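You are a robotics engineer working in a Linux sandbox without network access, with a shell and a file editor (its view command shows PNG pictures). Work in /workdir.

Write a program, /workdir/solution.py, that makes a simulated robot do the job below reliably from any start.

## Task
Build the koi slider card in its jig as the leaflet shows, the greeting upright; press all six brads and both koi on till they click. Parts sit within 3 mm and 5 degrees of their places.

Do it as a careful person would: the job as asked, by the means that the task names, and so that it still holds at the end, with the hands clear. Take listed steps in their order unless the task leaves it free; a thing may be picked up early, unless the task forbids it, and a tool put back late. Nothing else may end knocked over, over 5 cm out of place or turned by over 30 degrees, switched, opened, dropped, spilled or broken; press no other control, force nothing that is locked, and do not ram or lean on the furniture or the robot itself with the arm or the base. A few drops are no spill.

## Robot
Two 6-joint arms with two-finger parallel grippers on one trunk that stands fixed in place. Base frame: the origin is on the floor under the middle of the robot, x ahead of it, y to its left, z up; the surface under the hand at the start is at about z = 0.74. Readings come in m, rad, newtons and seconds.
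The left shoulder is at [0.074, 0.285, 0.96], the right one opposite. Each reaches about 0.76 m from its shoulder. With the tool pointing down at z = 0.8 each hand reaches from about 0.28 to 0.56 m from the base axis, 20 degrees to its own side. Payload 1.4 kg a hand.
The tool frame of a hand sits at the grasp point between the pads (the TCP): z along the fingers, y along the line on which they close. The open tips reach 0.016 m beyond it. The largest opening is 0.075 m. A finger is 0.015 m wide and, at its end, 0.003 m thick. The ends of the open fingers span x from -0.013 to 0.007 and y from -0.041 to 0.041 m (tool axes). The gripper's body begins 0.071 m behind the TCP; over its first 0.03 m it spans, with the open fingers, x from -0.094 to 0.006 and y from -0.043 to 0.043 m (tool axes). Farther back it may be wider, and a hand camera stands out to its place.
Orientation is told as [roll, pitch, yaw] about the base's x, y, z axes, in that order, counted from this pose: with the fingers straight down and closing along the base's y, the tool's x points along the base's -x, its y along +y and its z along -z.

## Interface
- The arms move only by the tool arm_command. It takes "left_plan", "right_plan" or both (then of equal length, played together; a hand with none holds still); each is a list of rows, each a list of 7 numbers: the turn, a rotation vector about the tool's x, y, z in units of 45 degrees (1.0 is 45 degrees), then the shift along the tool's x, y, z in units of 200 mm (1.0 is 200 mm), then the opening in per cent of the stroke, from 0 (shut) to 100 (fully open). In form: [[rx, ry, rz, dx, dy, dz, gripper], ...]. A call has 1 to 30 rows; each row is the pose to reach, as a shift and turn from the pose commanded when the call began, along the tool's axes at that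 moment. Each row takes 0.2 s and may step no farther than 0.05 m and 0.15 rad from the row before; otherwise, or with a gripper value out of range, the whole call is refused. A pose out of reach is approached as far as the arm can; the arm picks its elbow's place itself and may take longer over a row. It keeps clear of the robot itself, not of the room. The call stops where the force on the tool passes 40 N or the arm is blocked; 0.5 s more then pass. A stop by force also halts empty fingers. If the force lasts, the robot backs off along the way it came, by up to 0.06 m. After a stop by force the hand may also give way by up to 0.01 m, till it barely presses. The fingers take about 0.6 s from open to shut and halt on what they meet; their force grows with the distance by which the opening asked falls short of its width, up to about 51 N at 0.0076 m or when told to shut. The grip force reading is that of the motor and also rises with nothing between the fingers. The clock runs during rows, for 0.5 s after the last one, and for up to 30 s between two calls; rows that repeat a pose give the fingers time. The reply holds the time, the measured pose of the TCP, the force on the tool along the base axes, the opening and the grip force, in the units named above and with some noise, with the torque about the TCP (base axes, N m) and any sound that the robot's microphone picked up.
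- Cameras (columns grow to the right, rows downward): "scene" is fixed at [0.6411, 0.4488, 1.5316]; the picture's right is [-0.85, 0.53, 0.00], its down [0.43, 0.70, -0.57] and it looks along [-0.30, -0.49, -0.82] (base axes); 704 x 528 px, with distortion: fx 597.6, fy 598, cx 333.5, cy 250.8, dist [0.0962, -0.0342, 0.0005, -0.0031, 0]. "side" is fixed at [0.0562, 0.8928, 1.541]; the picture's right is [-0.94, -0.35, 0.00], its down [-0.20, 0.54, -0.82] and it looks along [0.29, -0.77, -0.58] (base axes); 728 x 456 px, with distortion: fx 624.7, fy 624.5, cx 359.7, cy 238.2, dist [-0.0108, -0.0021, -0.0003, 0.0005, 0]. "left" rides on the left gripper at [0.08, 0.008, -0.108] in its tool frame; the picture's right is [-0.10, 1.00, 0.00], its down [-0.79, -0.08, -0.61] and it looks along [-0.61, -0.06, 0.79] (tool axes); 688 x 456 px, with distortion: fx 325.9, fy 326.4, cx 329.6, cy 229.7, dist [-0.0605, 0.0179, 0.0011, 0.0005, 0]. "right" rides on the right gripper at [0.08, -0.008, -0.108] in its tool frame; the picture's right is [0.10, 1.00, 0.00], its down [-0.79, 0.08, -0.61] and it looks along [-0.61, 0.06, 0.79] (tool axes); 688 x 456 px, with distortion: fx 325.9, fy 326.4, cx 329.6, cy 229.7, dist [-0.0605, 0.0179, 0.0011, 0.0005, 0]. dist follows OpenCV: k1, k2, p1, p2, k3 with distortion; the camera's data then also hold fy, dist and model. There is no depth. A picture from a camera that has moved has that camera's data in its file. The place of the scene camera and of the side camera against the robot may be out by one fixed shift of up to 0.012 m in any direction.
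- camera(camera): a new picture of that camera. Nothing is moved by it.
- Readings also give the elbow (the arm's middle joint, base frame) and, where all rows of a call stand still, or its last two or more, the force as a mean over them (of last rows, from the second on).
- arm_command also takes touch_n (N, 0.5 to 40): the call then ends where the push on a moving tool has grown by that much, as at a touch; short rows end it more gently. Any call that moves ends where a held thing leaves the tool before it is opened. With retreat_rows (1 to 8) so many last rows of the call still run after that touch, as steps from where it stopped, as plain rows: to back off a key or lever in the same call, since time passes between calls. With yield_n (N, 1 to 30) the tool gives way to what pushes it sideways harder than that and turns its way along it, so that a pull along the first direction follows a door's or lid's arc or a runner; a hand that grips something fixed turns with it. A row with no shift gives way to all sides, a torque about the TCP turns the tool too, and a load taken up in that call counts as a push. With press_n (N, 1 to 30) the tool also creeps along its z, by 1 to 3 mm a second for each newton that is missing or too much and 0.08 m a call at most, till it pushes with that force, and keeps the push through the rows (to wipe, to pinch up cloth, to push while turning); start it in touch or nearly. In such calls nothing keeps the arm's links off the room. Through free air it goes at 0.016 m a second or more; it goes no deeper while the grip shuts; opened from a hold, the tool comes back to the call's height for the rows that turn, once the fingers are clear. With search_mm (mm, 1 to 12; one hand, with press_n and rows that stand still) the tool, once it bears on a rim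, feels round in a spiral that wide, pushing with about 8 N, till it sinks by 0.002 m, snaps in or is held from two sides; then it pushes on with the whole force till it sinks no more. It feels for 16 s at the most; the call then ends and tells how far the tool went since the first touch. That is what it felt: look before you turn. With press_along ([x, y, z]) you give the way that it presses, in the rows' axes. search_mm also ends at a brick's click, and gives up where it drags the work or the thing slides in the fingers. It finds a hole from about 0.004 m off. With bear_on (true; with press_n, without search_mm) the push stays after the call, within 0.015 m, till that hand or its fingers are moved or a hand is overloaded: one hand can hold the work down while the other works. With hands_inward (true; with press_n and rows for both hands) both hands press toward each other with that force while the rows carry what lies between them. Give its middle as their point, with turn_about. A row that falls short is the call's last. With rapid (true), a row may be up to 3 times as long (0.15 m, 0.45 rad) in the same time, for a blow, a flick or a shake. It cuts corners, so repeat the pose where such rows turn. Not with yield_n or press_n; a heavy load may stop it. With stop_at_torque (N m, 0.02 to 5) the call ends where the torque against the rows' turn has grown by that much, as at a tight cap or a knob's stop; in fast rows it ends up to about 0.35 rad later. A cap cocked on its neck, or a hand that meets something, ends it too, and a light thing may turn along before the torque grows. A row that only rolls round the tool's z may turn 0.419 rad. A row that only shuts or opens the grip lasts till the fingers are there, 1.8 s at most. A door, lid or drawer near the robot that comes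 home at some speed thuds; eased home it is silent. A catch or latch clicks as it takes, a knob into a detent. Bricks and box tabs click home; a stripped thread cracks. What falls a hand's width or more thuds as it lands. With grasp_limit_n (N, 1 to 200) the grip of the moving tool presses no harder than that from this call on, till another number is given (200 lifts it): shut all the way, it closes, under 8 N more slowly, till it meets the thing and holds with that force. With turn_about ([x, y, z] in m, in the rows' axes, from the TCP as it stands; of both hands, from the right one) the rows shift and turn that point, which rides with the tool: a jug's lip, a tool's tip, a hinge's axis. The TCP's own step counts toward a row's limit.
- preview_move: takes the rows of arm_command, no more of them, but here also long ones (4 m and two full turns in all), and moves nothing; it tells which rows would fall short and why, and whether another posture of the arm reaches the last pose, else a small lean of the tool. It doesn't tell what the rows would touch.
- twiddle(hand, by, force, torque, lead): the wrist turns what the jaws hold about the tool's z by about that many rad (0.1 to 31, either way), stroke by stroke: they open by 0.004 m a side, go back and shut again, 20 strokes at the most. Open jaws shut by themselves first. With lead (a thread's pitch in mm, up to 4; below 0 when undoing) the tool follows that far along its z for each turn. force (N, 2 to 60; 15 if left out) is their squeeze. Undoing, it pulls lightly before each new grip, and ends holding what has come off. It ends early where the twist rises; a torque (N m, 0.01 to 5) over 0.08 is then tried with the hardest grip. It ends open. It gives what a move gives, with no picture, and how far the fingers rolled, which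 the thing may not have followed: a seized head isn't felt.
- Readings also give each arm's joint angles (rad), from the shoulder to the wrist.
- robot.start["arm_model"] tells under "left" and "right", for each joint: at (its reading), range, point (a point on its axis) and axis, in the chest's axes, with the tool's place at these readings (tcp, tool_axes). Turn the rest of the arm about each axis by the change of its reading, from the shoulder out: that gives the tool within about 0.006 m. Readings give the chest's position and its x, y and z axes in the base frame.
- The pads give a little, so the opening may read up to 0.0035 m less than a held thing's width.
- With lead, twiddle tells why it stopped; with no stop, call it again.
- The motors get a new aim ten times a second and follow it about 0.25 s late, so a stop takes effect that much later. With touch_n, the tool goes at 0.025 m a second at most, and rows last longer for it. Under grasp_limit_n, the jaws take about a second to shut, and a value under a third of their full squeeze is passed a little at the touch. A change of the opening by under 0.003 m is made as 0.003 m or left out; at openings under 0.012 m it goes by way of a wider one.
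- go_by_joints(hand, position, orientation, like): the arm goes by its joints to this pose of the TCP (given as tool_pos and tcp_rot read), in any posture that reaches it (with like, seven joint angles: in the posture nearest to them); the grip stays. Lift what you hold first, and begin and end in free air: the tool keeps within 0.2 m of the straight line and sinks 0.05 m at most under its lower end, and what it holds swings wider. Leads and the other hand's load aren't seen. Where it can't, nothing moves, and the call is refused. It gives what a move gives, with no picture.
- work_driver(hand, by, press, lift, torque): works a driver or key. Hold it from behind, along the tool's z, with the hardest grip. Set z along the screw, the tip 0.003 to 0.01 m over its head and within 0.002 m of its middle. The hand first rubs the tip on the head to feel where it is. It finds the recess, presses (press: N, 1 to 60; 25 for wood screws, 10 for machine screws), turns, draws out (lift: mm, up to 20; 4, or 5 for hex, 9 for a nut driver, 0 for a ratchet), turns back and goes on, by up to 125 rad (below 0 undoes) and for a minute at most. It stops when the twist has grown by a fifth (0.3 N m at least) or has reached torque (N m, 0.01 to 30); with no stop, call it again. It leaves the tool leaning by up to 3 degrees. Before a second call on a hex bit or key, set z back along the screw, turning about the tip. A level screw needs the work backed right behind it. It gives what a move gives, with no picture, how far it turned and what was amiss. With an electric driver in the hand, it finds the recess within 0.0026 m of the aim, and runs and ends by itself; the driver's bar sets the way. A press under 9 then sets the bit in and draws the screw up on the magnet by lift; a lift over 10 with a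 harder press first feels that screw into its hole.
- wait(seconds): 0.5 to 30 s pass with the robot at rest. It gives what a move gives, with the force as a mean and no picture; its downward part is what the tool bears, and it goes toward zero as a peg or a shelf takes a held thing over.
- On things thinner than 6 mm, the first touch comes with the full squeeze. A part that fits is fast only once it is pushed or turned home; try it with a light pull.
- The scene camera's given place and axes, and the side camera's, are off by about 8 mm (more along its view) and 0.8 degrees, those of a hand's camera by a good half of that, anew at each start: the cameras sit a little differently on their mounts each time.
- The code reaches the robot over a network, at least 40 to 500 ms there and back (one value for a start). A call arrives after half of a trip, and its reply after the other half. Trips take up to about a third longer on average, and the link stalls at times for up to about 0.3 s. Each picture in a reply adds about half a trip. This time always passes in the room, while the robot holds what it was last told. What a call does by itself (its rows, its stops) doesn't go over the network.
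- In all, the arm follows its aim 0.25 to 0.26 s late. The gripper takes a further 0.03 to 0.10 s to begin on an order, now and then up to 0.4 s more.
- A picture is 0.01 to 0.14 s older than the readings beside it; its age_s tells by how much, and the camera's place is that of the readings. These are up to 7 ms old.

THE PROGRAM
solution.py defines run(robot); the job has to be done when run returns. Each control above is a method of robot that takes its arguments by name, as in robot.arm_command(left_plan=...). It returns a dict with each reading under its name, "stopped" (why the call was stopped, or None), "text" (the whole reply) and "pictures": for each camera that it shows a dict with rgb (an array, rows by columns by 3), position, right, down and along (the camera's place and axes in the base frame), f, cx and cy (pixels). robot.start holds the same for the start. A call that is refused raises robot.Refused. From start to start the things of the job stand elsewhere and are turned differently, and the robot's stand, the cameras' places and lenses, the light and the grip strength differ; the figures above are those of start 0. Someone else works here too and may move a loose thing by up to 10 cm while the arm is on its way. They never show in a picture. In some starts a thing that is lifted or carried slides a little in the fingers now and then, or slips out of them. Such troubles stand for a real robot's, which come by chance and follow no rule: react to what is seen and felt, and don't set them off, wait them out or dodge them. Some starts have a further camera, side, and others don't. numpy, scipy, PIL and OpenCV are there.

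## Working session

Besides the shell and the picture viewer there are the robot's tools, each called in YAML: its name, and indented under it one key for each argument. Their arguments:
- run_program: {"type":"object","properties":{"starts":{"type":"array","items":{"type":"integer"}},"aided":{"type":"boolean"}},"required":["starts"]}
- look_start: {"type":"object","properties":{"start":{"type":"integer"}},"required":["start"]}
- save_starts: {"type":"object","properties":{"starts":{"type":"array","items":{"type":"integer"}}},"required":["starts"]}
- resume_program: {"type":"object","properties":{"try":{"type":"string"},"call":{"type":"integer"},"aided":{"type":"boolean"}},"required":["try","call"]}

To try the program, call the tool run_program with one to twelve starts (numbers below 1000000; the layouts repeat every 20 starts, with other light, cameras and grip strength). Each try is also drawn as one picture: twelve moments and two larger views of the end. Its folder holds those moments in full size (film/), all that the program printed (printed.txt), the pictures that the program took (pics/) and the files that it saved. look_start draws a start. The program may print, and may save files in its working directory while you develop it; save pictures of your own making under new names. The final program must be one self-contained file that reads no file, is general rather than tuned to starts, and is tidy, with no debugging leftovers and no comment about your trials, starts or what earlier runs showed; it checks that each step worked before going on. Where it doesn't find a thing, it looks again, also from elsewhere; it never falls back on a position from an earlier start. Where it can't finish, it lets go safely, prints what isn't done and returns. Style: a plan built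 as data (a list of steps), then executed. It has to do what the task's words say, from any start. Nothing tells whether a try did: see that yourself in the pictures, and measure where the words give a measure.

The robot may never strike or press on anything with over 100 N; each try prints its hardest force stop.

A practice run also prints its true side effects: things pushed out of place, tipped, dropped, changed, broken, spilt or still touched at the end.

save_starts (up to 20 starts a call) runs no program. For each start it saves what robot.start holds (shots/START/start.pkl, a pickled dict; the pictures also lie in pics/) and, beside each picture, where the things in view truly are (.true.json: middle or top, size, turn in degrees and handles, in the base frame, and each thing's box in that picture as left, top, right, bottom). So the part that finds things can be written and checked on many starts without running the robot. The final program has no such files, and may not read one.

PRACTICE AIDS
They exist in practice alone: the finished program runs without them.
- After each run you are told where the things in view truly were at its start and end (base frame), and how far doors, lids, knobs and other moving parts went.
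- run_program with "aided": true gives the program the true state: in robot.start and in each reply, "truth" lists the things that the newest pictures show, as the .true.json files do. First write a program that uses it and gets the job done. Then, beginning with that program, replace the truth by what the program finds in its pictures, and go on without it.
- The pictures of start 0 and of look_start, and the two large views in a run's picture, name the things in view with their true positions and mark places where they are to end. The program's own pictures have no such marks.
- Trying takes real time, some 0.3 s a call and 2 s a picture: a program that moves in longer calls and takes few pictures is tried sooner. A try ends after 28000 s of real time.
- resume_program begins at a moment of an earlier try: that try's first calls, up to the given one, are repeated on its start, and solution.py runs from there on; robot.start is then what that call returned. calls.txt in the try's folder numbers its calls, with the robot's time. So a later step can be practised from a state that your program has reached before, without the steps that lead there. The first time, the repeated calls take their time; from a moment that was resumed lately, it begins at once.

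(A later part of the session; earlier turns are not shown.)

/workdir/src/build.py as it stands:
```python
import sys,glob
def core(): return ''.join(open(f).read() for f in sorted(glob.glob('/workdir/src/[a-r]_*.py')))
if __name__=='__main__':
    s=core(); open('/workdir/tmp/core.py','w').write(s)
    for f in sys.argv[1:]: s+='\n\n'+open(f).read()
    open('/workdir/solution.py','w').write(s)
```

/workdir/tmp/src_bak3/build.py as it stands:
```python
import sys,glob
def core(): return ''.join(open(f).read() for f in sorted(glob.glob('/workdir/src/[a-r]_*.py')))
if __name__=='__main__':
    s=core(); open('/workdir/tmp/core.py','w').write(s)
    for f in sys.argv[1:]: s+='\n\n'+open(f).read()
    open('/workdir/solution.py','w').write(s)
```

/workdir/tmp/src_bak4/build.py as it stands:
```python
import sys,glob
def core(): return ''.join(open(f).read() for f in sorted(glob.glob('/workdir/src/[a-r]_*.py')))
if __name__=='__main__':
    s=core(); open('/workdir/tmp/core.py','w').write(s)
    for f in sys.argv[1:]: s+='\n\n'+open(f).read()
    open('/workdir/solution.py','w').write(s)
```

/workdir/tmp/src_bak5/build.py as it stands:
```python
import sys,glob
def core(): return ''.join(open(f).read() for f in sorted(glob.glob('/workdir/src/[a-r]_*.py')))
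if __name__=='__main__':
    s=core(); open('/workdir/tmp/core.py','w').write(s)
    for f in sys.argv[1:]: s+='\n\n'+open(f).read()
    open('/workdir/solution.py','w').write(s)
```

run_program:
  starts: [281,282,283,284,285,286,287,288,289,290,291,292]
  aided: false

```text
start 281: the program ran to its end; ended at 1270 s after 888 calls; force stops 0; side effects: none; picture: runs/049_start281/film.png
truly, at the start (base frame, m): black spacer strip middle [0.559, -0.15, 0.761], turned -90.0 degrees; black spacer strip middle [0.511, -0.15, 0.761], turned -90.0 degrees; black spacer strip middle [0.463, -0.15, 0.761], turned -90.0 degrees; mint green inked band middle [0.472, 0.34, 0.76], turned -90.0 degrees; teal inked band middle [0.397, 0.34, 0.76], turned -90.0 degrees; blue inked band middle [0.547, 0.34, 0.76], turned -90.0 degrees; greeting banner middle [0.327, 0.34, 0.76], turned -90.0 degrees; lily pad middle [0.327, -0.095, 0.76], turned -90.0 degrees; white slider middle [0.437, 0.221, 0.755], turned -16.0 degrees; lily pad middle [0.327, -0.195, 0.76], turned -90.0 degrees; white slider middle [0.373, 0.09, 0.755], turned 66.0 degrees; orange koi middle [0.397, -0.092, 0.761], turned -90.0 degrees; orange koi middle [0.397, -0.192, 0.761], turned -90.0 degrees; gold brad middle [0.288, 0.333, 0.754], turned 72.0 degrees; gold brad middle [0.381, 0.017, 0.754], turned -44.0 degrees; gold brad middle [0.579, 0.181, 0.754], turned -37.0 degrees
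truly, at the end (base frame, m): black spacer strip middle [0.443, 0.096, 0.754], turned -90.0 degrees; black spacer strip middle [0.487, 0.096, 0.754], turned -90.0 degrees; black spacer strip middle [0.532, 0.095, 0.754], turned -90.0 degrees; mint green inked band middle [0.532, 0.095, 0.757], turned -90.0 degrees; teal inked band middle [0.487, 0.095, 0.757], turned -90.0 degrees; blue inked band middle [0.443, 0.096, 0.757], turned -90.0 degrees; greeting banner middle [0.443, 0.095, 0.76], turned -90.0 degrees; lily pad middle [0.532, 0.169, 0.76], turned -90.0 degrees; white slider middle [0.509, 0.094, 0.758], turned -95.0 degrees; lily pad middle [0.532, 0.021, 0.76], turned -90.0 degrees; white slider middle [0.464, 0.095, 0.758], turned 78.0 degrees; orange koi middle [0.51, 0.097, 0.764], turned -91.0 degrees; orange koi middle [0.464, 0.097, 0.764], turned -91.0 degrees; gold brad middle [0.532, 0.021, 0.768], turned -77.0 degrees; gold brad middle [0.532, 0.169, 0.768], turned -49.0 degrees; gold brad middle [0.488, 0.021, 0.765], turned -67.0 degrees

start 282: the program ran to its end; ended at 1301 s after 889 calls; force stops 0; side effects: none; picture: runs/049_start282/film.png
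truly, at the start (base frame, m): black spacer strip middle [0.459, -0.3, 0.761], turned -90.0 degrees; black spacer strip middle [0.411, -0.3, 0.761], turned -90.0 degrees; black spacer strip middle [0.363, -0.3, 0.761], turned -90.0 degrees; mint green inked band middle [0.372, 0.19, 0.76], turned -90.0 degrees; teal inked band middle [0.297, 0.19, 0.76], turned -90.0 degrees; blue inked band middle [0.447, 0.19, 0.76], turned -90.0 degrees; greeting banner middle [0.227, 0.19, 0.76], turned -90.0 degrees; lily pad middle [0.227, -0.245, 0.76], turned -90.0 degrees; white slider middle [0.27, 0.017, 0.755], turned 124.0 degrees; lily pad middle [0.227, -0.345, 0.76], turned -90.0 degrees; white slider middle [0.27, -0.095, 0.755], turned -90.0 degrees; orange koi middle [0.297, -0.242, 0.761], turned -90.0 degrees; orange koi middle [0.297, -0.342, 0.761], turned -90.0 degrees; gold brad middle [0.169, -0.03, 0.745], turned -104.0 degrees; gold brad middle [0.182, -0.296, 0.754], turned -109.0 degrees; gold brad middle [0.221, -0.101, 0.754], turned 60.0 degrees
truly, at the end (base frame, m): black spacer strip middle [0.343, -0.054, 0.754], turned -90.0 degrees; black spacer strip middle [0.388, -0.054, 0.754], turned -90.0 degrees; black spacer strip middle [0.432, -0.055, 0.754], turned -90.0 degrees; mint green inked band middle [0.431, -0.055, 0.757], turned -90.0 degrees; teal inked band middle [0.388, -0.055, 0.757], turned -90.0 degrees; blue inked band middle [0.343, -0.055, 0.757], turned -90.0 degrees; greeting banner middle [0.344, -0.054, 0.76], turned -90.0 degrees; lily pad middle [0.431, -0.128, 0.76], turned -91.0 degrees; white slider middle [0.365, -0.054, 0.758], turned 95.0 degrees; lily pad middle [0.432, 0.019, 0.76], turned -91.0 degrees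; white slider middle [0.411, -0.054, 0.758], turned -105.0 degrees; orange koi middle [0.411, -0.051, 0.764], turned -91.0 degrees; orange koi middle [0.365, -0.052, 0.764], turned -90.0 degrees; gold brad middle [0.343, -0.129, 0.768], turned -75.0 degrees; gold brad middle [0.343, 0.019, 0.768], turned 26.0 degrees; gold brad middle [0.387, -0.129, 0.765], turned 45.0 degrees

start 283: the program ran to its end; ended at 1799 s after 1102 calls; force stops 0; side effects: none; picture: runs/049_start283/film.png
truly, at the start (base frame, m): black spacer strip middle [0.659, -0.3, 0.761], turned -90.0 degrees; black spacer strip middle [0.611, -0.3, 0.761], turned -90.0 degrees; black spacer strip middle [0.563, -0.3, 0.761], turned -90.0 degrees; mint green inked band middle [0.572, 0.19, 0.76], turned -90.0 degrees; teal inked band middle [0.497, 0.19, 0.76], turned -90.0 degrees; blue inked band middle [0.647, 0.19, 0.76], turned -90.0 degrees; greeting banner middle [0.427, 0.19, 0.76], turned -90.0 degrees; lily pad middle [0.427, -0.245, 0.76], turned -90.0 degrees; white slider middle [0.47, -0.015, 0.755], turned -90.0 degrees; lily pad middle [0.427, -0.345, 0.76], turned -90.0 degrees; white slider middle [0.47, -0.095, 0.755], turned -90.0 degrees; orange koi middle [0.497, -0.242, 0.761], turned -90.0 degrees; orange koi middle [0.497, -0.342, 0.761], turned -90.0 degrees; gold brad middle [0.366, -0.16, 0.745], turned 24.0 degrees; gold brad middle [0.685, 0.055, 0.754], turned 8.0 degrees; gold brad middle [0.379, -0.012, 0.754], turned -100.0 degrees
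truly, at the end (base frame, m): black spacer strip middle [0.543, -0.056, 0.754], turned -90.0 degrees; black spacer strip middle [0.588, -0.055, 0.754], turned -90.0 degrees; black spacer strip middle [0.632, -0.056, 0.754], turned -90.0 degrees; mint green inked band middle [0.632, -0.056, 0.757], turned -90.0 degrees; teal inked band middle [0.588, -0.055, 0.757], turned -90.0 degrees; blue inked band middle [0.543, -0.056, 0.757], turned -90.0 degrees; greeting banner middle [0.543, -0.056, 0.76], turned -90.0 degrees; lily pad middle [0.632, 0.018, 0.76], turned -89.0 degrees; white slider middle [0.564, -0.056, 0.758], turned 45.0 degrees; lily pad middle [0.632, -0.13, 0.76], turned -94.0 degrees; white slider middle [0.609, -0.056, 0.758], turned -78.0 degrees; orange koi middle [0.564, -0.054, 0.764], turned -89.0 degrees; orange koi middle [0.609, -0.054, 0.764], turned -90.0 degrees; gold brad middle [0.587, -0.129, 0.765], turned 38.0 degrees; gold brad middle [0.543, 0.019, 0.768], turned 65.0 degrees; gold brad middle [0.631, 0.019, 0.768], turned -85.0 degrees

start 284: the program ran to its end; ended at 1319 s after 830 calls; force stops 0; side effects: none; picture: runs/049_start284/film.png
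truly, at the start (base frame, m): black spacer strip middle [0.609, -0.25, 0.761], turned -90.0 degrees; black spacer strip middle [0.561, -0.25, 0.761], turned -90.0 degrees; black spacer strip middle [0.513, -0.25, 0.761], turned -90.0 degrees; mint green inked band middle [0.522, 0.24, 0.76], turned -90.0 degrees; teal inked band middle [0.447, 0.24, 0.76], turned -90.0 degrees; blue inked band middle [0.597, 0.24, 0.76], turned -90.0 degrees; greeting banner middle [0.377, 0.24, 0.76], turned -90.0 degrees; lily pad middle [0.377, -0.195, 0.76], turned -90.0 degrees; white slider middle [0.417, 0.092, 0.755], turned -78.0 degrees; lily pad middle [0.377, -0.295, 0.76], turned -90.0 degrees; white slider middle [0.42, -0.045, 0.755], turned -90.0 degrees; orange koi middle [0.447, -0.192, 0.761], turned -90.0 degrees; orange koi middle [0.447, -0.292, 0.761], turned -90.0 degrees; gold brad middle [0.341, 0.33, 0.754], turned -94.0 degrees; gold brad middle [0.475, -0.141, 0.754], turned -89.0 degrees; gold brad middle [0.61, 0.124, 0.754], turned 113.0 degrees
truly, at the end (base frame, m): black spacer strip middle [0.492, -0.004, 0.754], turned -90.0 degrees; black spacer strip middle [0.582, -0.005, 0.754], turned -90.0 degrees; black spacer strip middle [0.538, -0.004, 0.754], turned -90.0 degrees; mint green inked band middle [0.581, -0.004, 0.757], turned -90.0 degrees; teal inked band middle [0.537, -0.004, 0.757], turned -90.0 degrees; blue inked band middle [0.492, -0.005, 0.757], turned -90.0 degrees; greeting banner middle [0.492, -0.005, 0.76], turned -90.0 degrees; lily pad middle [0.581, 0.069, 0.76], turned -89.0 degrees; white slider middle [0.513, -0.005, 0.758], turned -94.0 degrees; lily pad middle [0.582, -0.078, 0.76], turned -94.0 degrees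; white slider middle [0.559, -0.004, 0.758], turned -76.0 degrees; orange koi middle [0.513, -0.002, 0.764], turned -90.0 degrees; orange koi middle [0.559, -0.002, 0.764], turned -90.0 degrees; gold brad middle [0.581, 0.069, 0.768], turned -66.0 degrees; gold brad middle [0.493, 0.069, 0.768], turned -30.0 degrees; gold brad middle [0.537, 0.069, 0.765], turned 98.0 degrees

start 285: the program ran to its end; ended at 1557 s after 757 calls; force stops 0; side effects: none; picture: runs/049_start285/film.png
truly, at the start (base frame, m): black spacer strip middle [0.559, -0.25, 0.761], turned -90.0 degrees; black spacer strip middle [0.511, -0.25, 0.761], turned -90.0 degrees; black spacer strip middle [0.463, -0.25, 0.761], turned -90.0 degrees; mint green inked band middle [0.472, 0.24, 0.76], turned -90.0 degrees; teal inked band middle [0.397, 0.24, 0.76], turned -90.0 degrees; blue inked band middle [0.547, 0.24, 0.76], turned -90.0 degrees; greeting banner middle [0.327, 0.24, 0.76], turned -90.0 degrees; lily pad middle [0.327, -0.195, 0.76], turned -90.0 degrees; white slider middle [0.434, 0.119, 0.755], turned 15.0 degrees; lily pad middle [0.327, -0.295, 0.76], turned -90.0 degrees; white slider middle [0.387, -0.009, 0.755], turned 152.0 degrees; orange koi middle [0.397, -0.192, 0.761], turned -90.0 degrees; orange koi middle [0.397, -0.292, 0.761], turned -90.0 degrees; gold brad middle [0.351, 0.081, 0.754], turned 116.0 degrees; gold brad middle [0.521, 0.12, 0.754], turned 100.0 degrees; gold brad middle [0.386, -0.107, 0.754], turned 65.0 degrees
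truly, at the end (base frame, m): black spacer strip middle [0.442, -0.006, 0.754], turned -90.0 degrees; black spacer strip middle [0.531, -0.004, 0.754], turned -90.0 degrees; black spacer strip middle [0.487, -0.005, 0.754], turned -90.0 degrees; mint green inked band middle [0.472, 0.24, 0.76], turned -90.0 degrees; teal inked band middle [0.397, 0.24, 0.76], turned -90.0 degrees; blue inked band middle [0.547, 0.24, 0.76], turned -90.0 degrees; greeting banner middle [0.327, 0.24, 0.76], turned -90.0 degrees; lily pad middle [0.327, -0.195, 0.76], turned -90.0 degrees; white slider middle [0.473, -0.008, 0.759], turned 78.0 degrees; lily pad middle [0.327, -0.295, 0.76], turned -90.0 degrees; white slider middle [0.509, -0.005, 0.758], turned -176.0 degrees; orange koi middle [0.397, -0.193, 0.761], turned -90.0 degrees; orange koi middle [0.397, -0.293, 0.761], turned -90.0 degrees; gold brad middle [0.351, 0.081, 0.754], turned 116.0 degrees; gold brad middle [0.521, 0.12, 0.754], turned 100.0 degrees; gold brad middle [0.386, -0.107, 0.754], turned 65.0 degrees
lay slider in the far lane: the slider does not sit right
lay slider in the near lane: the right arm was stopped (stopped in row 3 (right hand): the held thing left the tool; the commanded pose is now the measured one)
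lay slider in the near lane: the slider is not where it was
lay slider in the near lane: the slider is not where it was
lay slider in the near lane: the slider is not where it was
lay slider in the near lane: the slider is not where it was
lay slider in the near lane: the slider is not where it was
lay slider in the near lane: something is in the way beside the slider
lay slider in the near lane: the slider is not where it was
lay slider in the near lane: the grip on the slider failed
lay slider in the near lane: the slider is not where it was
lay slider in the near lane: the grip on the slider failed
lay slider in the near lane: the slider is not where it was
lay slider in the near lane: the grip on the slider failed
lay slider in the near lane: the slider is not where it was
lay slider in the near lane: the slider is not where it was
lay slider in the near lane: something is in the way beside the slider
lay slider in the near lane: the slider is not where it was
lay slider in the near lane: the slider is not where it was
not done: lay slider in the near lane
not done: lay mint band on the far strip
not done: lay teal band on the middle strip
not done: lay blue band on the near strip
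not done: lay lily pad on the far left pin
not done: lay lily pad on the far right pin
not done: lay banner on the near pins
not done: press brad on the far left pin
not done: press brad on the far right pin
not done: press brad on the middle left pin
not done: press brad on the middle right pin
not done: press brad on the near left pin
not done: press brad on the near right pin
not done: press koi on the far slider
not done: press koi on the near slider
not done: straighten koi on the far slider
not done: straighten koi on the near slider

start 286: the program ran to its end; ended at 1755 s after 1125 calls; force stops 0; side effects: none; picture: runs/049_start286/film.png
truly, at the start (base frame, m): black spacer strip middle [0.659, -0.15, 0.761], turned -90.0 degrees; black spacer strip middle [0.611, -0.15, 0.761], turned -90.0 degrees; black spacer strip middle [0.563, -0.15, 0.761], turned -90.0 degrees; mint green inked band middle [0.572, 0.34, 0.76], turned -90.0 degrees; teal inked band middle [0.497, 0.34, 0.76], turned -90.0 degrees; blue inked band middle [0.647, 0.34, 0.76], turned -90.0 degrees; greeting banner middle [0.427, 0.34, 0.76], turned -90.0 degrees; lily pad middle [0.427, -0.095, 0.76], turned -90.0 degrees; white slider middle [0.474, 0.218, 0.755], turned 61.0 degrees; lily pad middle [0.427, -0.195, 0.76], turned -90.0 degrees; white slider middle [0.47, 0.055, 0.755], turned -90.0 degrees; orange koi middle [0.497, -0.092, 0.761], turned -90.0 degrees; orange koi middle [0.497, -0.192, 0.761], turned -90.0 degrees; gold brad middle [0.659, 0.217, 0.754], turned -29.0 degrees; gold brad middle [0.365, 0.376, 0.745], turned 147.0 degrees; gold brad middle [0.36, -0.004, 0.745], turned 1.0 degrees
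truly, at the end (base frame, m): black spacer strip middle [0.543, 0.094, 0.754], turned -90.0 degrees; black spacer strip middle [0.588, 0.094, 0.754], turned -90.0 degrees; black spacer strip middle [0.632, 0.095, 0.754], turned -90.0 degrees; mint green inked band middle [0.632, 0.095, 0.757], turned -90.0 degrees; teal inked band middle [0.588, 0.094, 0.757], turned -90.0 degrees; blue inked band middle [0.543, 0.094, 0.757], turned -90.0 degrees; greeting banner middle [0.544, 0.094, 0.76], turned -90.0 degrees; lily pad middle [0.632, 0.169, 0.76], turned -84.0 degrees; white slider middle [0.567, 0.093, 0.758], turned 77.0 degrees; lily pad middle [0.631, 0.02, 0.76], turned -90.0 degrees; white slider middle [0.612, 0.095, 0.758], turned -75.0 degrees; orange koi middle [0.612, 0.098, 0.764], turned -91.0 degrees; orange koi middle [0.567, 0.096, 0.764], turned -90.0 degrees; gold brad middle [0.632, 0.021, 0.768], turned -59.0 degrees; gold brad middle [0.588, 0.021, 0.765], turned 118.0 degrees; gold brad middle [0.544, 0.169, 0.768], turned 114.0 degrees

start 287: the program ran to its end; ended at 1758 s after 1023 calls; force stops 0; side effects: none; picture: runs/049_start287/film.png
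truly, at the start (base frame, m): black spacer strip middle [0.559, -0.25, 0.761], turned -90.0 degrees; black spacer strip middle [0.511, -0.25, 0.761], turned -90.0 degrees; black spacer strip middle [0.463, -0.25, 0.761], turned -90.0 degrees; mint green inked band middle [0.472, 0.24, 0.76], turned -90.0 degrees; teal inked band middle [0.397, 0.24, 0.76], turned -90.0 degrees; blue inked band middle [0.547, 0.24, 0.76], turned -90.0 degrees; greeting banner middle [0.327, 0.24, 0.76], turned -90.0 degrees; lily pad middle [0.327, -0.195, 0.76], turned -90.0 degrees; white slider middle [0.376, -0.004, 0.755], turned -80.0 degrees; lily pad middle [0.327, -0.295, 0.76], turned -90.0 degrees; white slider middle [0.371, 0.116, 0.755], turned 54.0 degrees; orange koi middle [0.397, -0.192, 0.761], turned -90.0 degrees; orange koi middle [0.397, -0.292, 0.761], turned -90.0 degrees; gold brad middle [0.26, 0.156, 0.745], turned 17.0 degrees; gold brad middle [0.265, -0.024, 0.745], turned 124.0 degrees; gold brad middle [0.268, 0.365, 0.745], turned 74.0 degrees
truly, at the end (base frame, m): black spacer strip middle [0.444, -0.005, 0.754], turned -90.0 degrees; black spacer strip middle [0.532, -0.005, 0.754], turned -90.0 degrees; mint green inked band middle [0.532, -0.005, 0.757], turned -90.0 degrees; teal inked band middle [0.488, -0.006, 0.757], turned -90.0 degrees; blue inked band middle [0.444, -0.005, 0.757], turned -90.0 degrees; greeting banner middle [0.444, -0.005, 0.76], turned -90.0 degrees; lily pad middle [0.532, 0.069, 0.76], turned -90.0 degrees; white slider middle [0.509, -0.004, 0.758], turned -46.0 degrees; lily pad middle [0.532, -0.079, 0.76], turned -91.0 degrees; white slider middle [0.466, -0.004, 0.758], turned 144.0 degrees; orange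 koi middle [0.466, -0.001, 0.764], turned -90.0 degrees; orange koi middle [0.509, -0.002, 0.764], turned -88.0 degrees; gold brad middle [0.444, -0.079, 0.768], turned 116.0 degrees; gold brad middle [0.444, 0.069, 0.768], turned 140.0 degrees; gold brad middle [0.532, 0.069, 0.768], turned -180.0 degrees; gold brad middle [0.488, -0.079, 0.765], turned -43.0 degrees
press brad on the middle left pin: the brad does not click
press brad on the middle right pin: the brad is not where it was

start 288: the program ran to its end; ended at 1720 s after 963 calls; force stops 0; side effects: none; picture: runs/049_start288/film.png
truly, at the start (base frame, m): black spacer strip middle [0.609, -0.25, 0.761], turned -90.0 degrees; black spacer strip middle [0.561, -0.25, 0.761], turned -90.0 degrees; black spacer strip middle [0.513, -0.25, 0.761], turned -90.0 degrees; mint green inked band middle [0.522, 0.24, 0.76], turned -90.0 degrees; teal inked band middle [0.447, 0.24, 0.76], turned -90.0 degrees; blue inked band middle [0.597, 0.24, 0.76], turned -90.0 degrees; greeting banner middle [0.377, 0.24, 0.76], turned -90.0 degrees; lily pad middle [0.377, -0.195, 0.76], turned -90.0 degrees; white slider middle [0.42, 0.035, 0.755], turned -90.0 degrees; lily pad middle [0.377, -0.295, 0.76], turned -90.0 degrees; white slider middle [0.435, 0.082, 0.755], turned 39.0 degrees; orange koi middle [0.447, -0.192, 0.761], turned -90.0 degrees; orange koi middle [0.447, -0.292, 0.761], turned -90.0 degrees; gold brad middle [0.372, 0.009, 0.754], turned 165.0 degrees; gold brad middle [0.34, 0.217, 0.754], turned -29.0 degrees; gold brad middle [0.331, -0.104, 0.754], turned 149.0 degrees
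truly, at the end (base frame, m): black spacer strip middle [0.493, -0.005, 0.754], turned -90.0 degrees; black spacer strip middle [0.538, -0.005, 0.754], turned -90.0 degrees; black spacer strip middle [0.582, -0.004, 0.754], turned -90.0 degrees; mint green inked band middle [0.582, -0.005, 0.757], turned -90.0 degrees; teal inked band middle [0.538, -0.005, 0.757], turned -90.0 degrees; blue inked band middle [0.493, -0.005, 0.757], turned -90.0 degrees; greeting banner middle [0.494, -0.005, 0.76], turned -90.0 degrees; lily pad middle [0.581, 0.069, 0.76], turned -104.0 degrees; white slider middle [0.559, -0.003, 0.758], turned -121.0 degrees; lily pad middle [0.582, -0.078, 0.76], turned -89.0 degrees; white slider middle [0.515, -0.003, 0.758], turned 21.0 degrees; orange koi middle [0.515, 0.0, 0.764], turned -91.0 degrees; orange koi middle [0.559, -0.001, 0.764], turned -90.0 degrees; gold brad middle [0.582, 0.069, 0.768], turned -180.0 degrees; gold brad middle [0.538, 0.069, 0.765], turned -179.0 degrees; gold brad middle [0.582, -0.079, 0.768], turned -61.0 degrees

start 289: the program ran to its end; ended at 1463 s after 963 calls; force stops 0; side effects: none; picture: runs/049_start289/film.png
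truly, at the start (base frame, m): black spacer strip middle [0.609, -0.1, 0.761], turned -90.0 degrees; black spacer strip middle [0.561, -0.1, 0.761], turned -90.0 degrees; black spacer strip middle [0.513, -0.1, 0.761], turned -90.0 degrees; mint green inked band middle [0.522, 0.39, 0.76], turned -90.0 degrees; teal inked band middle [0.447, 0.39, 0.76], turned -90.0 degrees; blue inked band middle [0.597, 0.39, 0.76], turned -90.0 degrees; greeting banner middle [0.377, 0.39, 0.76], turned -90.0 degrees; lily pad middle [0.377, -0.045, 0.76], turned -90.0 degrees; white slider middle [0.437, 0.223, 0.755], turned 17.0 degrees; lily pad middle [0.377, -0.145, 0.76], turned -90.0 degrees; white slider middle [0.42, 0.105, 0.755], turned -90.0 degrees; orange koi middle [0.447, -0.042, 0.761], turned -90.0 degrees; orange koi middle [0.447, -0.142, 0.761], turned -90.0 degrees; gold brad middle [0.318, 0.266, 0.749], turned 120.0 degrees; gold brad middle [0.379, 0.175, 0.754], turned 165.0 degrees; gold brad middle [0.33, -0.071, 0.754], turned -134.0 degrees
truly, at the end (base frame, m): black spacer strip middle [0.493, 0.145, 0.754], turned -90.0 degrees; black spacer strip middle [0.538, 0.145, 0.754], turned -90.0 degrees; black spacer strip middle [0.582, 0.145, 0.754], turned -90.0 degrees; mint green inked band middle [0.582, 0.144, 0.757], turned -90.0 degrees; teal inked band middle [0.538, 0.144, 0.757], turned -90.0 degrees; blue inked band middle [0.493, 0.144, 0.757], turned -90.0 degrees; greeting banner middle [0.493, 0.144, 0.76], turned -90.0 degrees; lily pad middle [0.582, 0.218, 0.76], turned -90.0 degrees; white slider middle [0.559, 0.146, 0.758], turned 122.0 degrees; lily pad middle [0.582, 0.071, 0.76], turned -91.0 degrees; white slider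 middle [0.516, 0.144, 0.758], turned -16.0 degrees; orange koi middle [0.559, 0.149, 0.764], turned -90.0 degrees; orange koi middle [0.516, 0.147, 0.764], turned -90.0 degrees; gold brad middle [0.493, 0.071, 0.768], turned 121.0 degrees; gold brad middle [0.581, 0.219, 0.768], turned -75.0 degrees; gold brad middle [0.581, 0.071, 0.768], turned -74.0 degrees
lay slider in the far lane: the slider is not where it was

start 290: the program ran to its end; ended at 1377 s after 883 calls; force stops 0; side effects: none; picture: runs/049_start290/film.png
truly, at the start (base frame, m): black spacer strip middle [0.609, -0.15, 0.761], turned -90.0 degrees; black spacer strip middle [0.561, -0.15, 0.761], turned -90.0 degrees; black spacer strip middle [0.513, -0.15, 0.761], turned -90.0 degrees; mint green inked band middle [0.522, 0.34, 0.76], turned -90.0 degrees; teal inked band middle [0.447, 0.34, 0.76], turned -90.0 degrees; blue inked band middle [0.597, 0.34, 0.76], turned -90.0 degrees; greeting banner middle [0.377, 0.34, 0.76], turned -90.0 degrees; lily pad middle [0.377, -0.095, 0.76], turned -90.0 degrees; white slider middle [0.471, 0.217, 0.755], turned 87.0 degrees; lily pad middle [0.377, -0.195, 0.76], turned -90.0 degrees; white slider middle [0.424, 0.2, 0.755], turned 141.0 degrees; orange koi middle [0.447, -0.092, 0.761], turned -90.0 degrees; orange koi middle [0.447, -0.192, 0.761], turned -90.0 degrees; gold brad middle [0.312, 0.013, 0.745], turned 26.0 degrees; gold brad middle [0.441, 0.015, 0.754], turned 126.0 degrees; gold brad middle [0.328, 0.3, 0.754], turned 139.0 degrees
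truly, at the end (base frame, m): black spacer strip middle [0.492, 0.095, 0.754], turned -90.0 degrees; black spacer strip middle [0.537, 0.095, 0.754], turned -90.0 degrees; black spacer strip middle [0.582, 0.095, 0.754], turned -90.0 degrees; mint green inked band middle [0.581, 0.094, 0.757], turned -90.0 degrees; teal inked band middle [0.537, 0.094, 0.757], turned -90.0 degrees; blue inked band middle [0.492, 0.095, 0.757], turned -90.0 degrees; greeting banner middle [0.492, 0.094, 0.76], turned -90.0 degrees; lily pad middle [0.581, 0.169, 0.76], turned -89.0 degrees; white slider middle [0.514, 0.095, 0.758], turned -179.0 degrees; lily pad middle [0.581, 0.021, 0.76], turned -91.0 degrees; white slider middle [0.558, 0.094, 0.758], turned -36.0 degrees; orange koi middle [0.558, 0.097, 0.764], turned -89.0 degrees; orange koi middle [0.514, 0.098, 0.764], turned -90.0 degrees; gold brad middle [0.537, 0.021, 0.765], turned 116.0 degrees; gold brad middle [0.493, 0.169, 0.768], turned 126.0 degrees; gold brad middle [0.537, 0.169, 0.765], turned -130.0 degrees

start 291: the program ran to its end; ended at 1660 s after 874 calls; force stops 0; side effects: none; picture: runs/049_start291/film.png
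truly, at the start (base frame, m): black spacer strip middle [0.609, -0.3, 0.761], turned -90.0 degrees; black spacer strip middle [0.561, -0.3, 0.761], turned -90.0 degrees; black spacer strip middle [0.513, -0.3, 0.761], turned -90.0 degrees; mint green inked band middle [0.522, 0.19, 0.76], turned -90.0 degrees; teal inked band middle [0.447, 0.19, 0.76], turned -90.0 degrees; blue inked band middle [0.597, 0.19, 0.76], turned -90.0 degrees; greeting banner middle [0.377, 0.19, 0.76], turned -90.0 degrees; lily pad middle [0.377, -0.245, 0.76], turned -90.0 degrees; white slider middle [0.42, -0.015, 0.755], turned -90.0 degrees; lily pad middle [0.377, -0.345, 0.76], turned -90.0 degrees; white slider middle [0.423, -0.125, 0.755], turned 96.0 degrees; orange koi middle [0.447, -0.242, 0.761], turned -90.0 degrees; orange koi middle [0.447, -0.342, 0.761], turned -90.0 degrees; gold brad middle [0.364, 0.031, 0.754], turned 139.0 degrees; gold brad middle [0.369, -0.198, 0.754], turned 54.0 degrees; gold brad middle [0.329, 0.06, 0.754], turned 67.0 degrees
truly, at the end (base frame, m): black spacer strip middle [0.493, -0.055, 0.754], turned -90.0 degrees; black spacer strip middle [0.538, -0.054, 0.754], turned -90.0 degrees; black spacer strip middle [0.582, -0.055, 0.754], turned -90.0 degrees; mint green inked band middle [0.582, -0.054, 0.757], turned -90.0 degrees; teal inked band middle [0.538, -0.055, 0.757], turned -90.0 degrees; blue inked band middle [0.493, -0.055, 0.757], turned -90.0 degrees; greeting banner middle [0.493, -0.055, 0.76], turned -90.0 degrees; lily pad middle [0.582, 0.02, 0.76], turned -100.0 degrees; white slider middle [0.516, -0.054, 0.758], turned -136.0 degrees; lily pad middle [0.582, -0.13, 0.76], turned -94.0 degrees; white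 slider middle [0.56, -0.054, 0.758], turned 51.0 degrees; orange koi middle [0.56, -0.051, 0.764], turned -89.0 degrees; orange koi middle [0.516, -0.052, 0.764], turned -92.0 degrees; gold brad middle [0.582, 0.019, 0.768], turned 125.0 degrees; gold brad middle [0.582, -0.129, 0.768], turned 54.0 degrees; gold brad middle [0.538, -0.129, 0.765], turned -69.0 degrees
press brad on the near right pin: the brad is not where it was

start 292: the program ran to its end; ended at 1430 s after 937 calls; force stops 0; side effects: none; picture: runs/049_start292/film.png
truly, at the start (base frame, m): black spacer strip middle [0.559, -0.2, 0.761], turned -90.0 degrees; black spacer strip middle [0.511, -0.2, 0.761], turned -90.0 degrees; black spacer strip middle [0.463, -0.2, 0.761], turned -90.0 degrees; mint green inked band middle [0.472, 0.29, 0.76], turned -90.0 degrees; teal inked band middle [0.397, 0.29, 0.76], turned -90.0 degrees; blue inked band middle [0.547, 0.29, 0.76], turned -90.0 degrees; greeting banner middle [0.327, 0.29, 0.76], turned -90.0 degrees; lily pad middle [0.327, -0.145, 0.76], turned -90.0 degrees; white slider middle [0.391, 0.158, 0.755], turned 1.0 degrees; lily pad middle [0.327, -0.245, 0.76], turned -90.0 degrees; white slider middle [0.371, 0.117, 0.755], turned 75.0 degrees; orange koi middle [0.397, -0.142, 0.761], turned -90.0 degrees; orange koi middle [0.397, -0.242, 0.761], turned -90.0 degrees; gold brad middle [0.295, -0.015, 0.754], turned -146.0 degrees; gold brad middle [0.266, -0.169, 0.745], turned 38.0 degrees; gold brad middle [0.282, -0.063, 0.754], turned 31.0 degrees
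truly, at the end (base frame, m): black spacer strip middle [0.443, 0.045, 0.754], turned -90.0 degrees; black spacer strip middle [0.487, 0.045, 0.754], turned -90.0 degrees; black spacer strip middle [0.532, 0.045, 0.754], turned -90.0 degrees; mint green inked band middle [0.532, 0.044, 0.757], turned -90.0 degrees; teal inked band middle [0.488, 0.045, 0.757], turned -90.0 degrees; blue inked band middle [0.443, 0.045, 0.757], turned -90.0 degrees; greeting banner middle [0.443, 0.044, 0.76], turned -90.0 degrees; lily pad middle [0.531, 0.119, 0.76], turned -90.0 degrees; white slider middle [0.508, 0.044, 0.758], turned -102.0 degrees; lily pad middle [0.531, -0.029, 0.76], turned -90.0 degrees; white slider middle [0.466, 0.046, 0.758], turned 15.0 degrees; orange koi middle [0.466, 0.049, 0.764], turned -90.0 degrees; orange koi middle [0.508, 0.047, 0.764], turned -87.0 degrees; gold brad middle [0.531, 0.119, 0.768], turned 155.0 degrees; gold brad middle [0.488, -0.029, 0.765], turned 174.0 degrees; gold brad middle [0.487, 0.119, 0.765], turned 46.0 degrees
```

```bash
cd /workdir/runs/049_start285; cp /workdir/solution.py /workdir/tmp/sol_049.py; ls; ls pics | wc -l; ls pics | sed -n '100,112p'; grep -n "left the tool\|stopped" calls.txt | head; sed -n '205,262p' calls.txt | cut -c1-110
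```

```text
calls.txt
film
film.png
pics
printed.txt
solution.py
360
239_left.png
263_left.json
263_left.png
265_left.json
265_left.png
267_left.json
267_left.png
270_left.json
270_left.png
275_left.json
275_left.png
296_left.json
296_left.png
205 364.9 s camera
206 366.3 s arm_command
207 367.6 s arm_command
208 368.9 s arm_command
209 370.2 s arm_command
210 371.4 s arm_command
211 372.7 s arm_command
212 374.0 s arm_command
213 375.6 s arm_command
214 377.1 s arm_command
215 378.8 s arm_command
216 380.3 s arm_command
217 381.5 s arm_command
218 383.0 s arm_command
219 384.4 s arm_command
220 385.9 s arm_command
221 387.0 s arm_command
222 388.3 s arm_command
223 389.7 s arm_command
224 391.4 s arm_command
225 392.6 s arm_command
226 394.4 s arm_command
227 394.6 s camera
228 399.4 s arm_command
229 399.6 s camera
230 406.4 s arm_command
231 406.6 s camera
232 441.3 s arm_command
233 441.5 s camera
234 443.2 s arm_command
235 444.7 s arm_command
236 446.2 s arm_command
237 447.5 s arm_command
238 447.6 s camera
239 449.1 s arm_command
240 450.4 s arm_command
241 451.6 s arm_command
242 452.9 s arm_command
243 454.2 s arm_command
244 455.7 s arm_command
245 457.4 s arm_command
246 458.7 s arm_command
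247 460.2 s arm_command
248 461.6 s arm_command
249 463.0 s arm_command
250 464.5 s arm_command
251 465.9 s arm_command
252 467.4 s arm_command
253 468.9 s arm_command
254 470.2 s arm_command
255 471.6 s arm_command
256 472.8 s arm_command
257 475.1 s arm_command
258 475.2 s camera
259 480.3 s arm_command
260 480.5 s camera
261 487.2 s arm_command
262 487.3 s camera
```

```bash
cd /workdir/runs/049_start285; cat printed.txt | head -5; ls pics/*.png | sed 's/pics\///; s/.png//' | sort -n | tr '\n' ' '; cat pics/263_left.json | head -c 900; cd /workdir/src; python3 build.py ../tmp/dev.py ../tmp/x_job.py
```

```text
lay slider in the far lane: the slider does not sit right
lay slider in the near lane: the right arm was stopped (stopped in row 3 (right hand): the held thing left the tool; the commanded pose is now the measured one)
lay slider in the near lane: the slider is not where it was
lay slider in the near lane: the slider is not where it was
lay slider in the near lane: the slider is not where it was
000_left 000_right 000_scene 000_side 005_left 008_left 011_left 014_left 016_left 019_left 022_left 024_left 027_left 030_left 036_right 039_right 042_right 044_right 047_right 049_right 052_right 054_right 057_right 059_right 062_right 066_right 073_right 078_right 085_right 101_right 104_right 109_right 116_right 120_right 126_right 143_right 146_right 150_right 157_right 162_right 168_right 183_right 186_right 190_right 197_right 202_right 209_right 225_right 234_left 239_left 263_left 265_left 267_left 270_left 275_left 296_left 298_left 300_left 305_right 310_right 332_right 334_right 336_right 339_right 344_right 365_right 367_right 369_right 372_right 377_right 397_right 400_right 402_right 407_left 412_left 433_left 435_left 437_left 440_left 446_left 467_left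 469_left 472_left 476_right 481_right 487_right 491_right 498_right 510_right 513_right 515_right 517_right 519_right 521_right 523_right 525_right 527_right 529_right 531_right 537_right 543_right 547_right 557_right 559_right 562_right 564_right 567_right 571_right 573_right 576_right 578_right 580_right 584_right 586_right 589_right 591_right 594_right 598_right 600_right 603_right 605_right 607_right 611_right 613_right 616_right 618_right 621_right 625_right 627_right 630_right 632_right 634_right 639_right 650_right 654_right 657_right 660_right 662_right 667_right 677_right 681_right 683_right 686_right 688_right 694_right 705_right 709_right 711_right 714_right 716_right 718_right 723_right 734_right 738_right 740_right 742_right 744_right 746_right 750_right 752_right 754_right 756_right 759_left 764_left 777_left 781_left 783_left 786_left 788_left 790_left 792_left 794_left 796_left 798_left 800_left 802_left 804_left 807_left 811_right 813_right {"position": [0.3072, 0.1865, 0.9364], "right": [0.5842, 0.8114, -0.0193], "down": [0.6737, -0.4716, 0.569], "along": [0.4526, -0.3454, -0.8221], "f": 325.9, "cx": 329.6, "cy": 229.7, "fy": 326.4, "dist": [-0.0605, 0.0179, 0.0011, 0.0005, 0], "model": "radial", "age_s": 0.031}
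```

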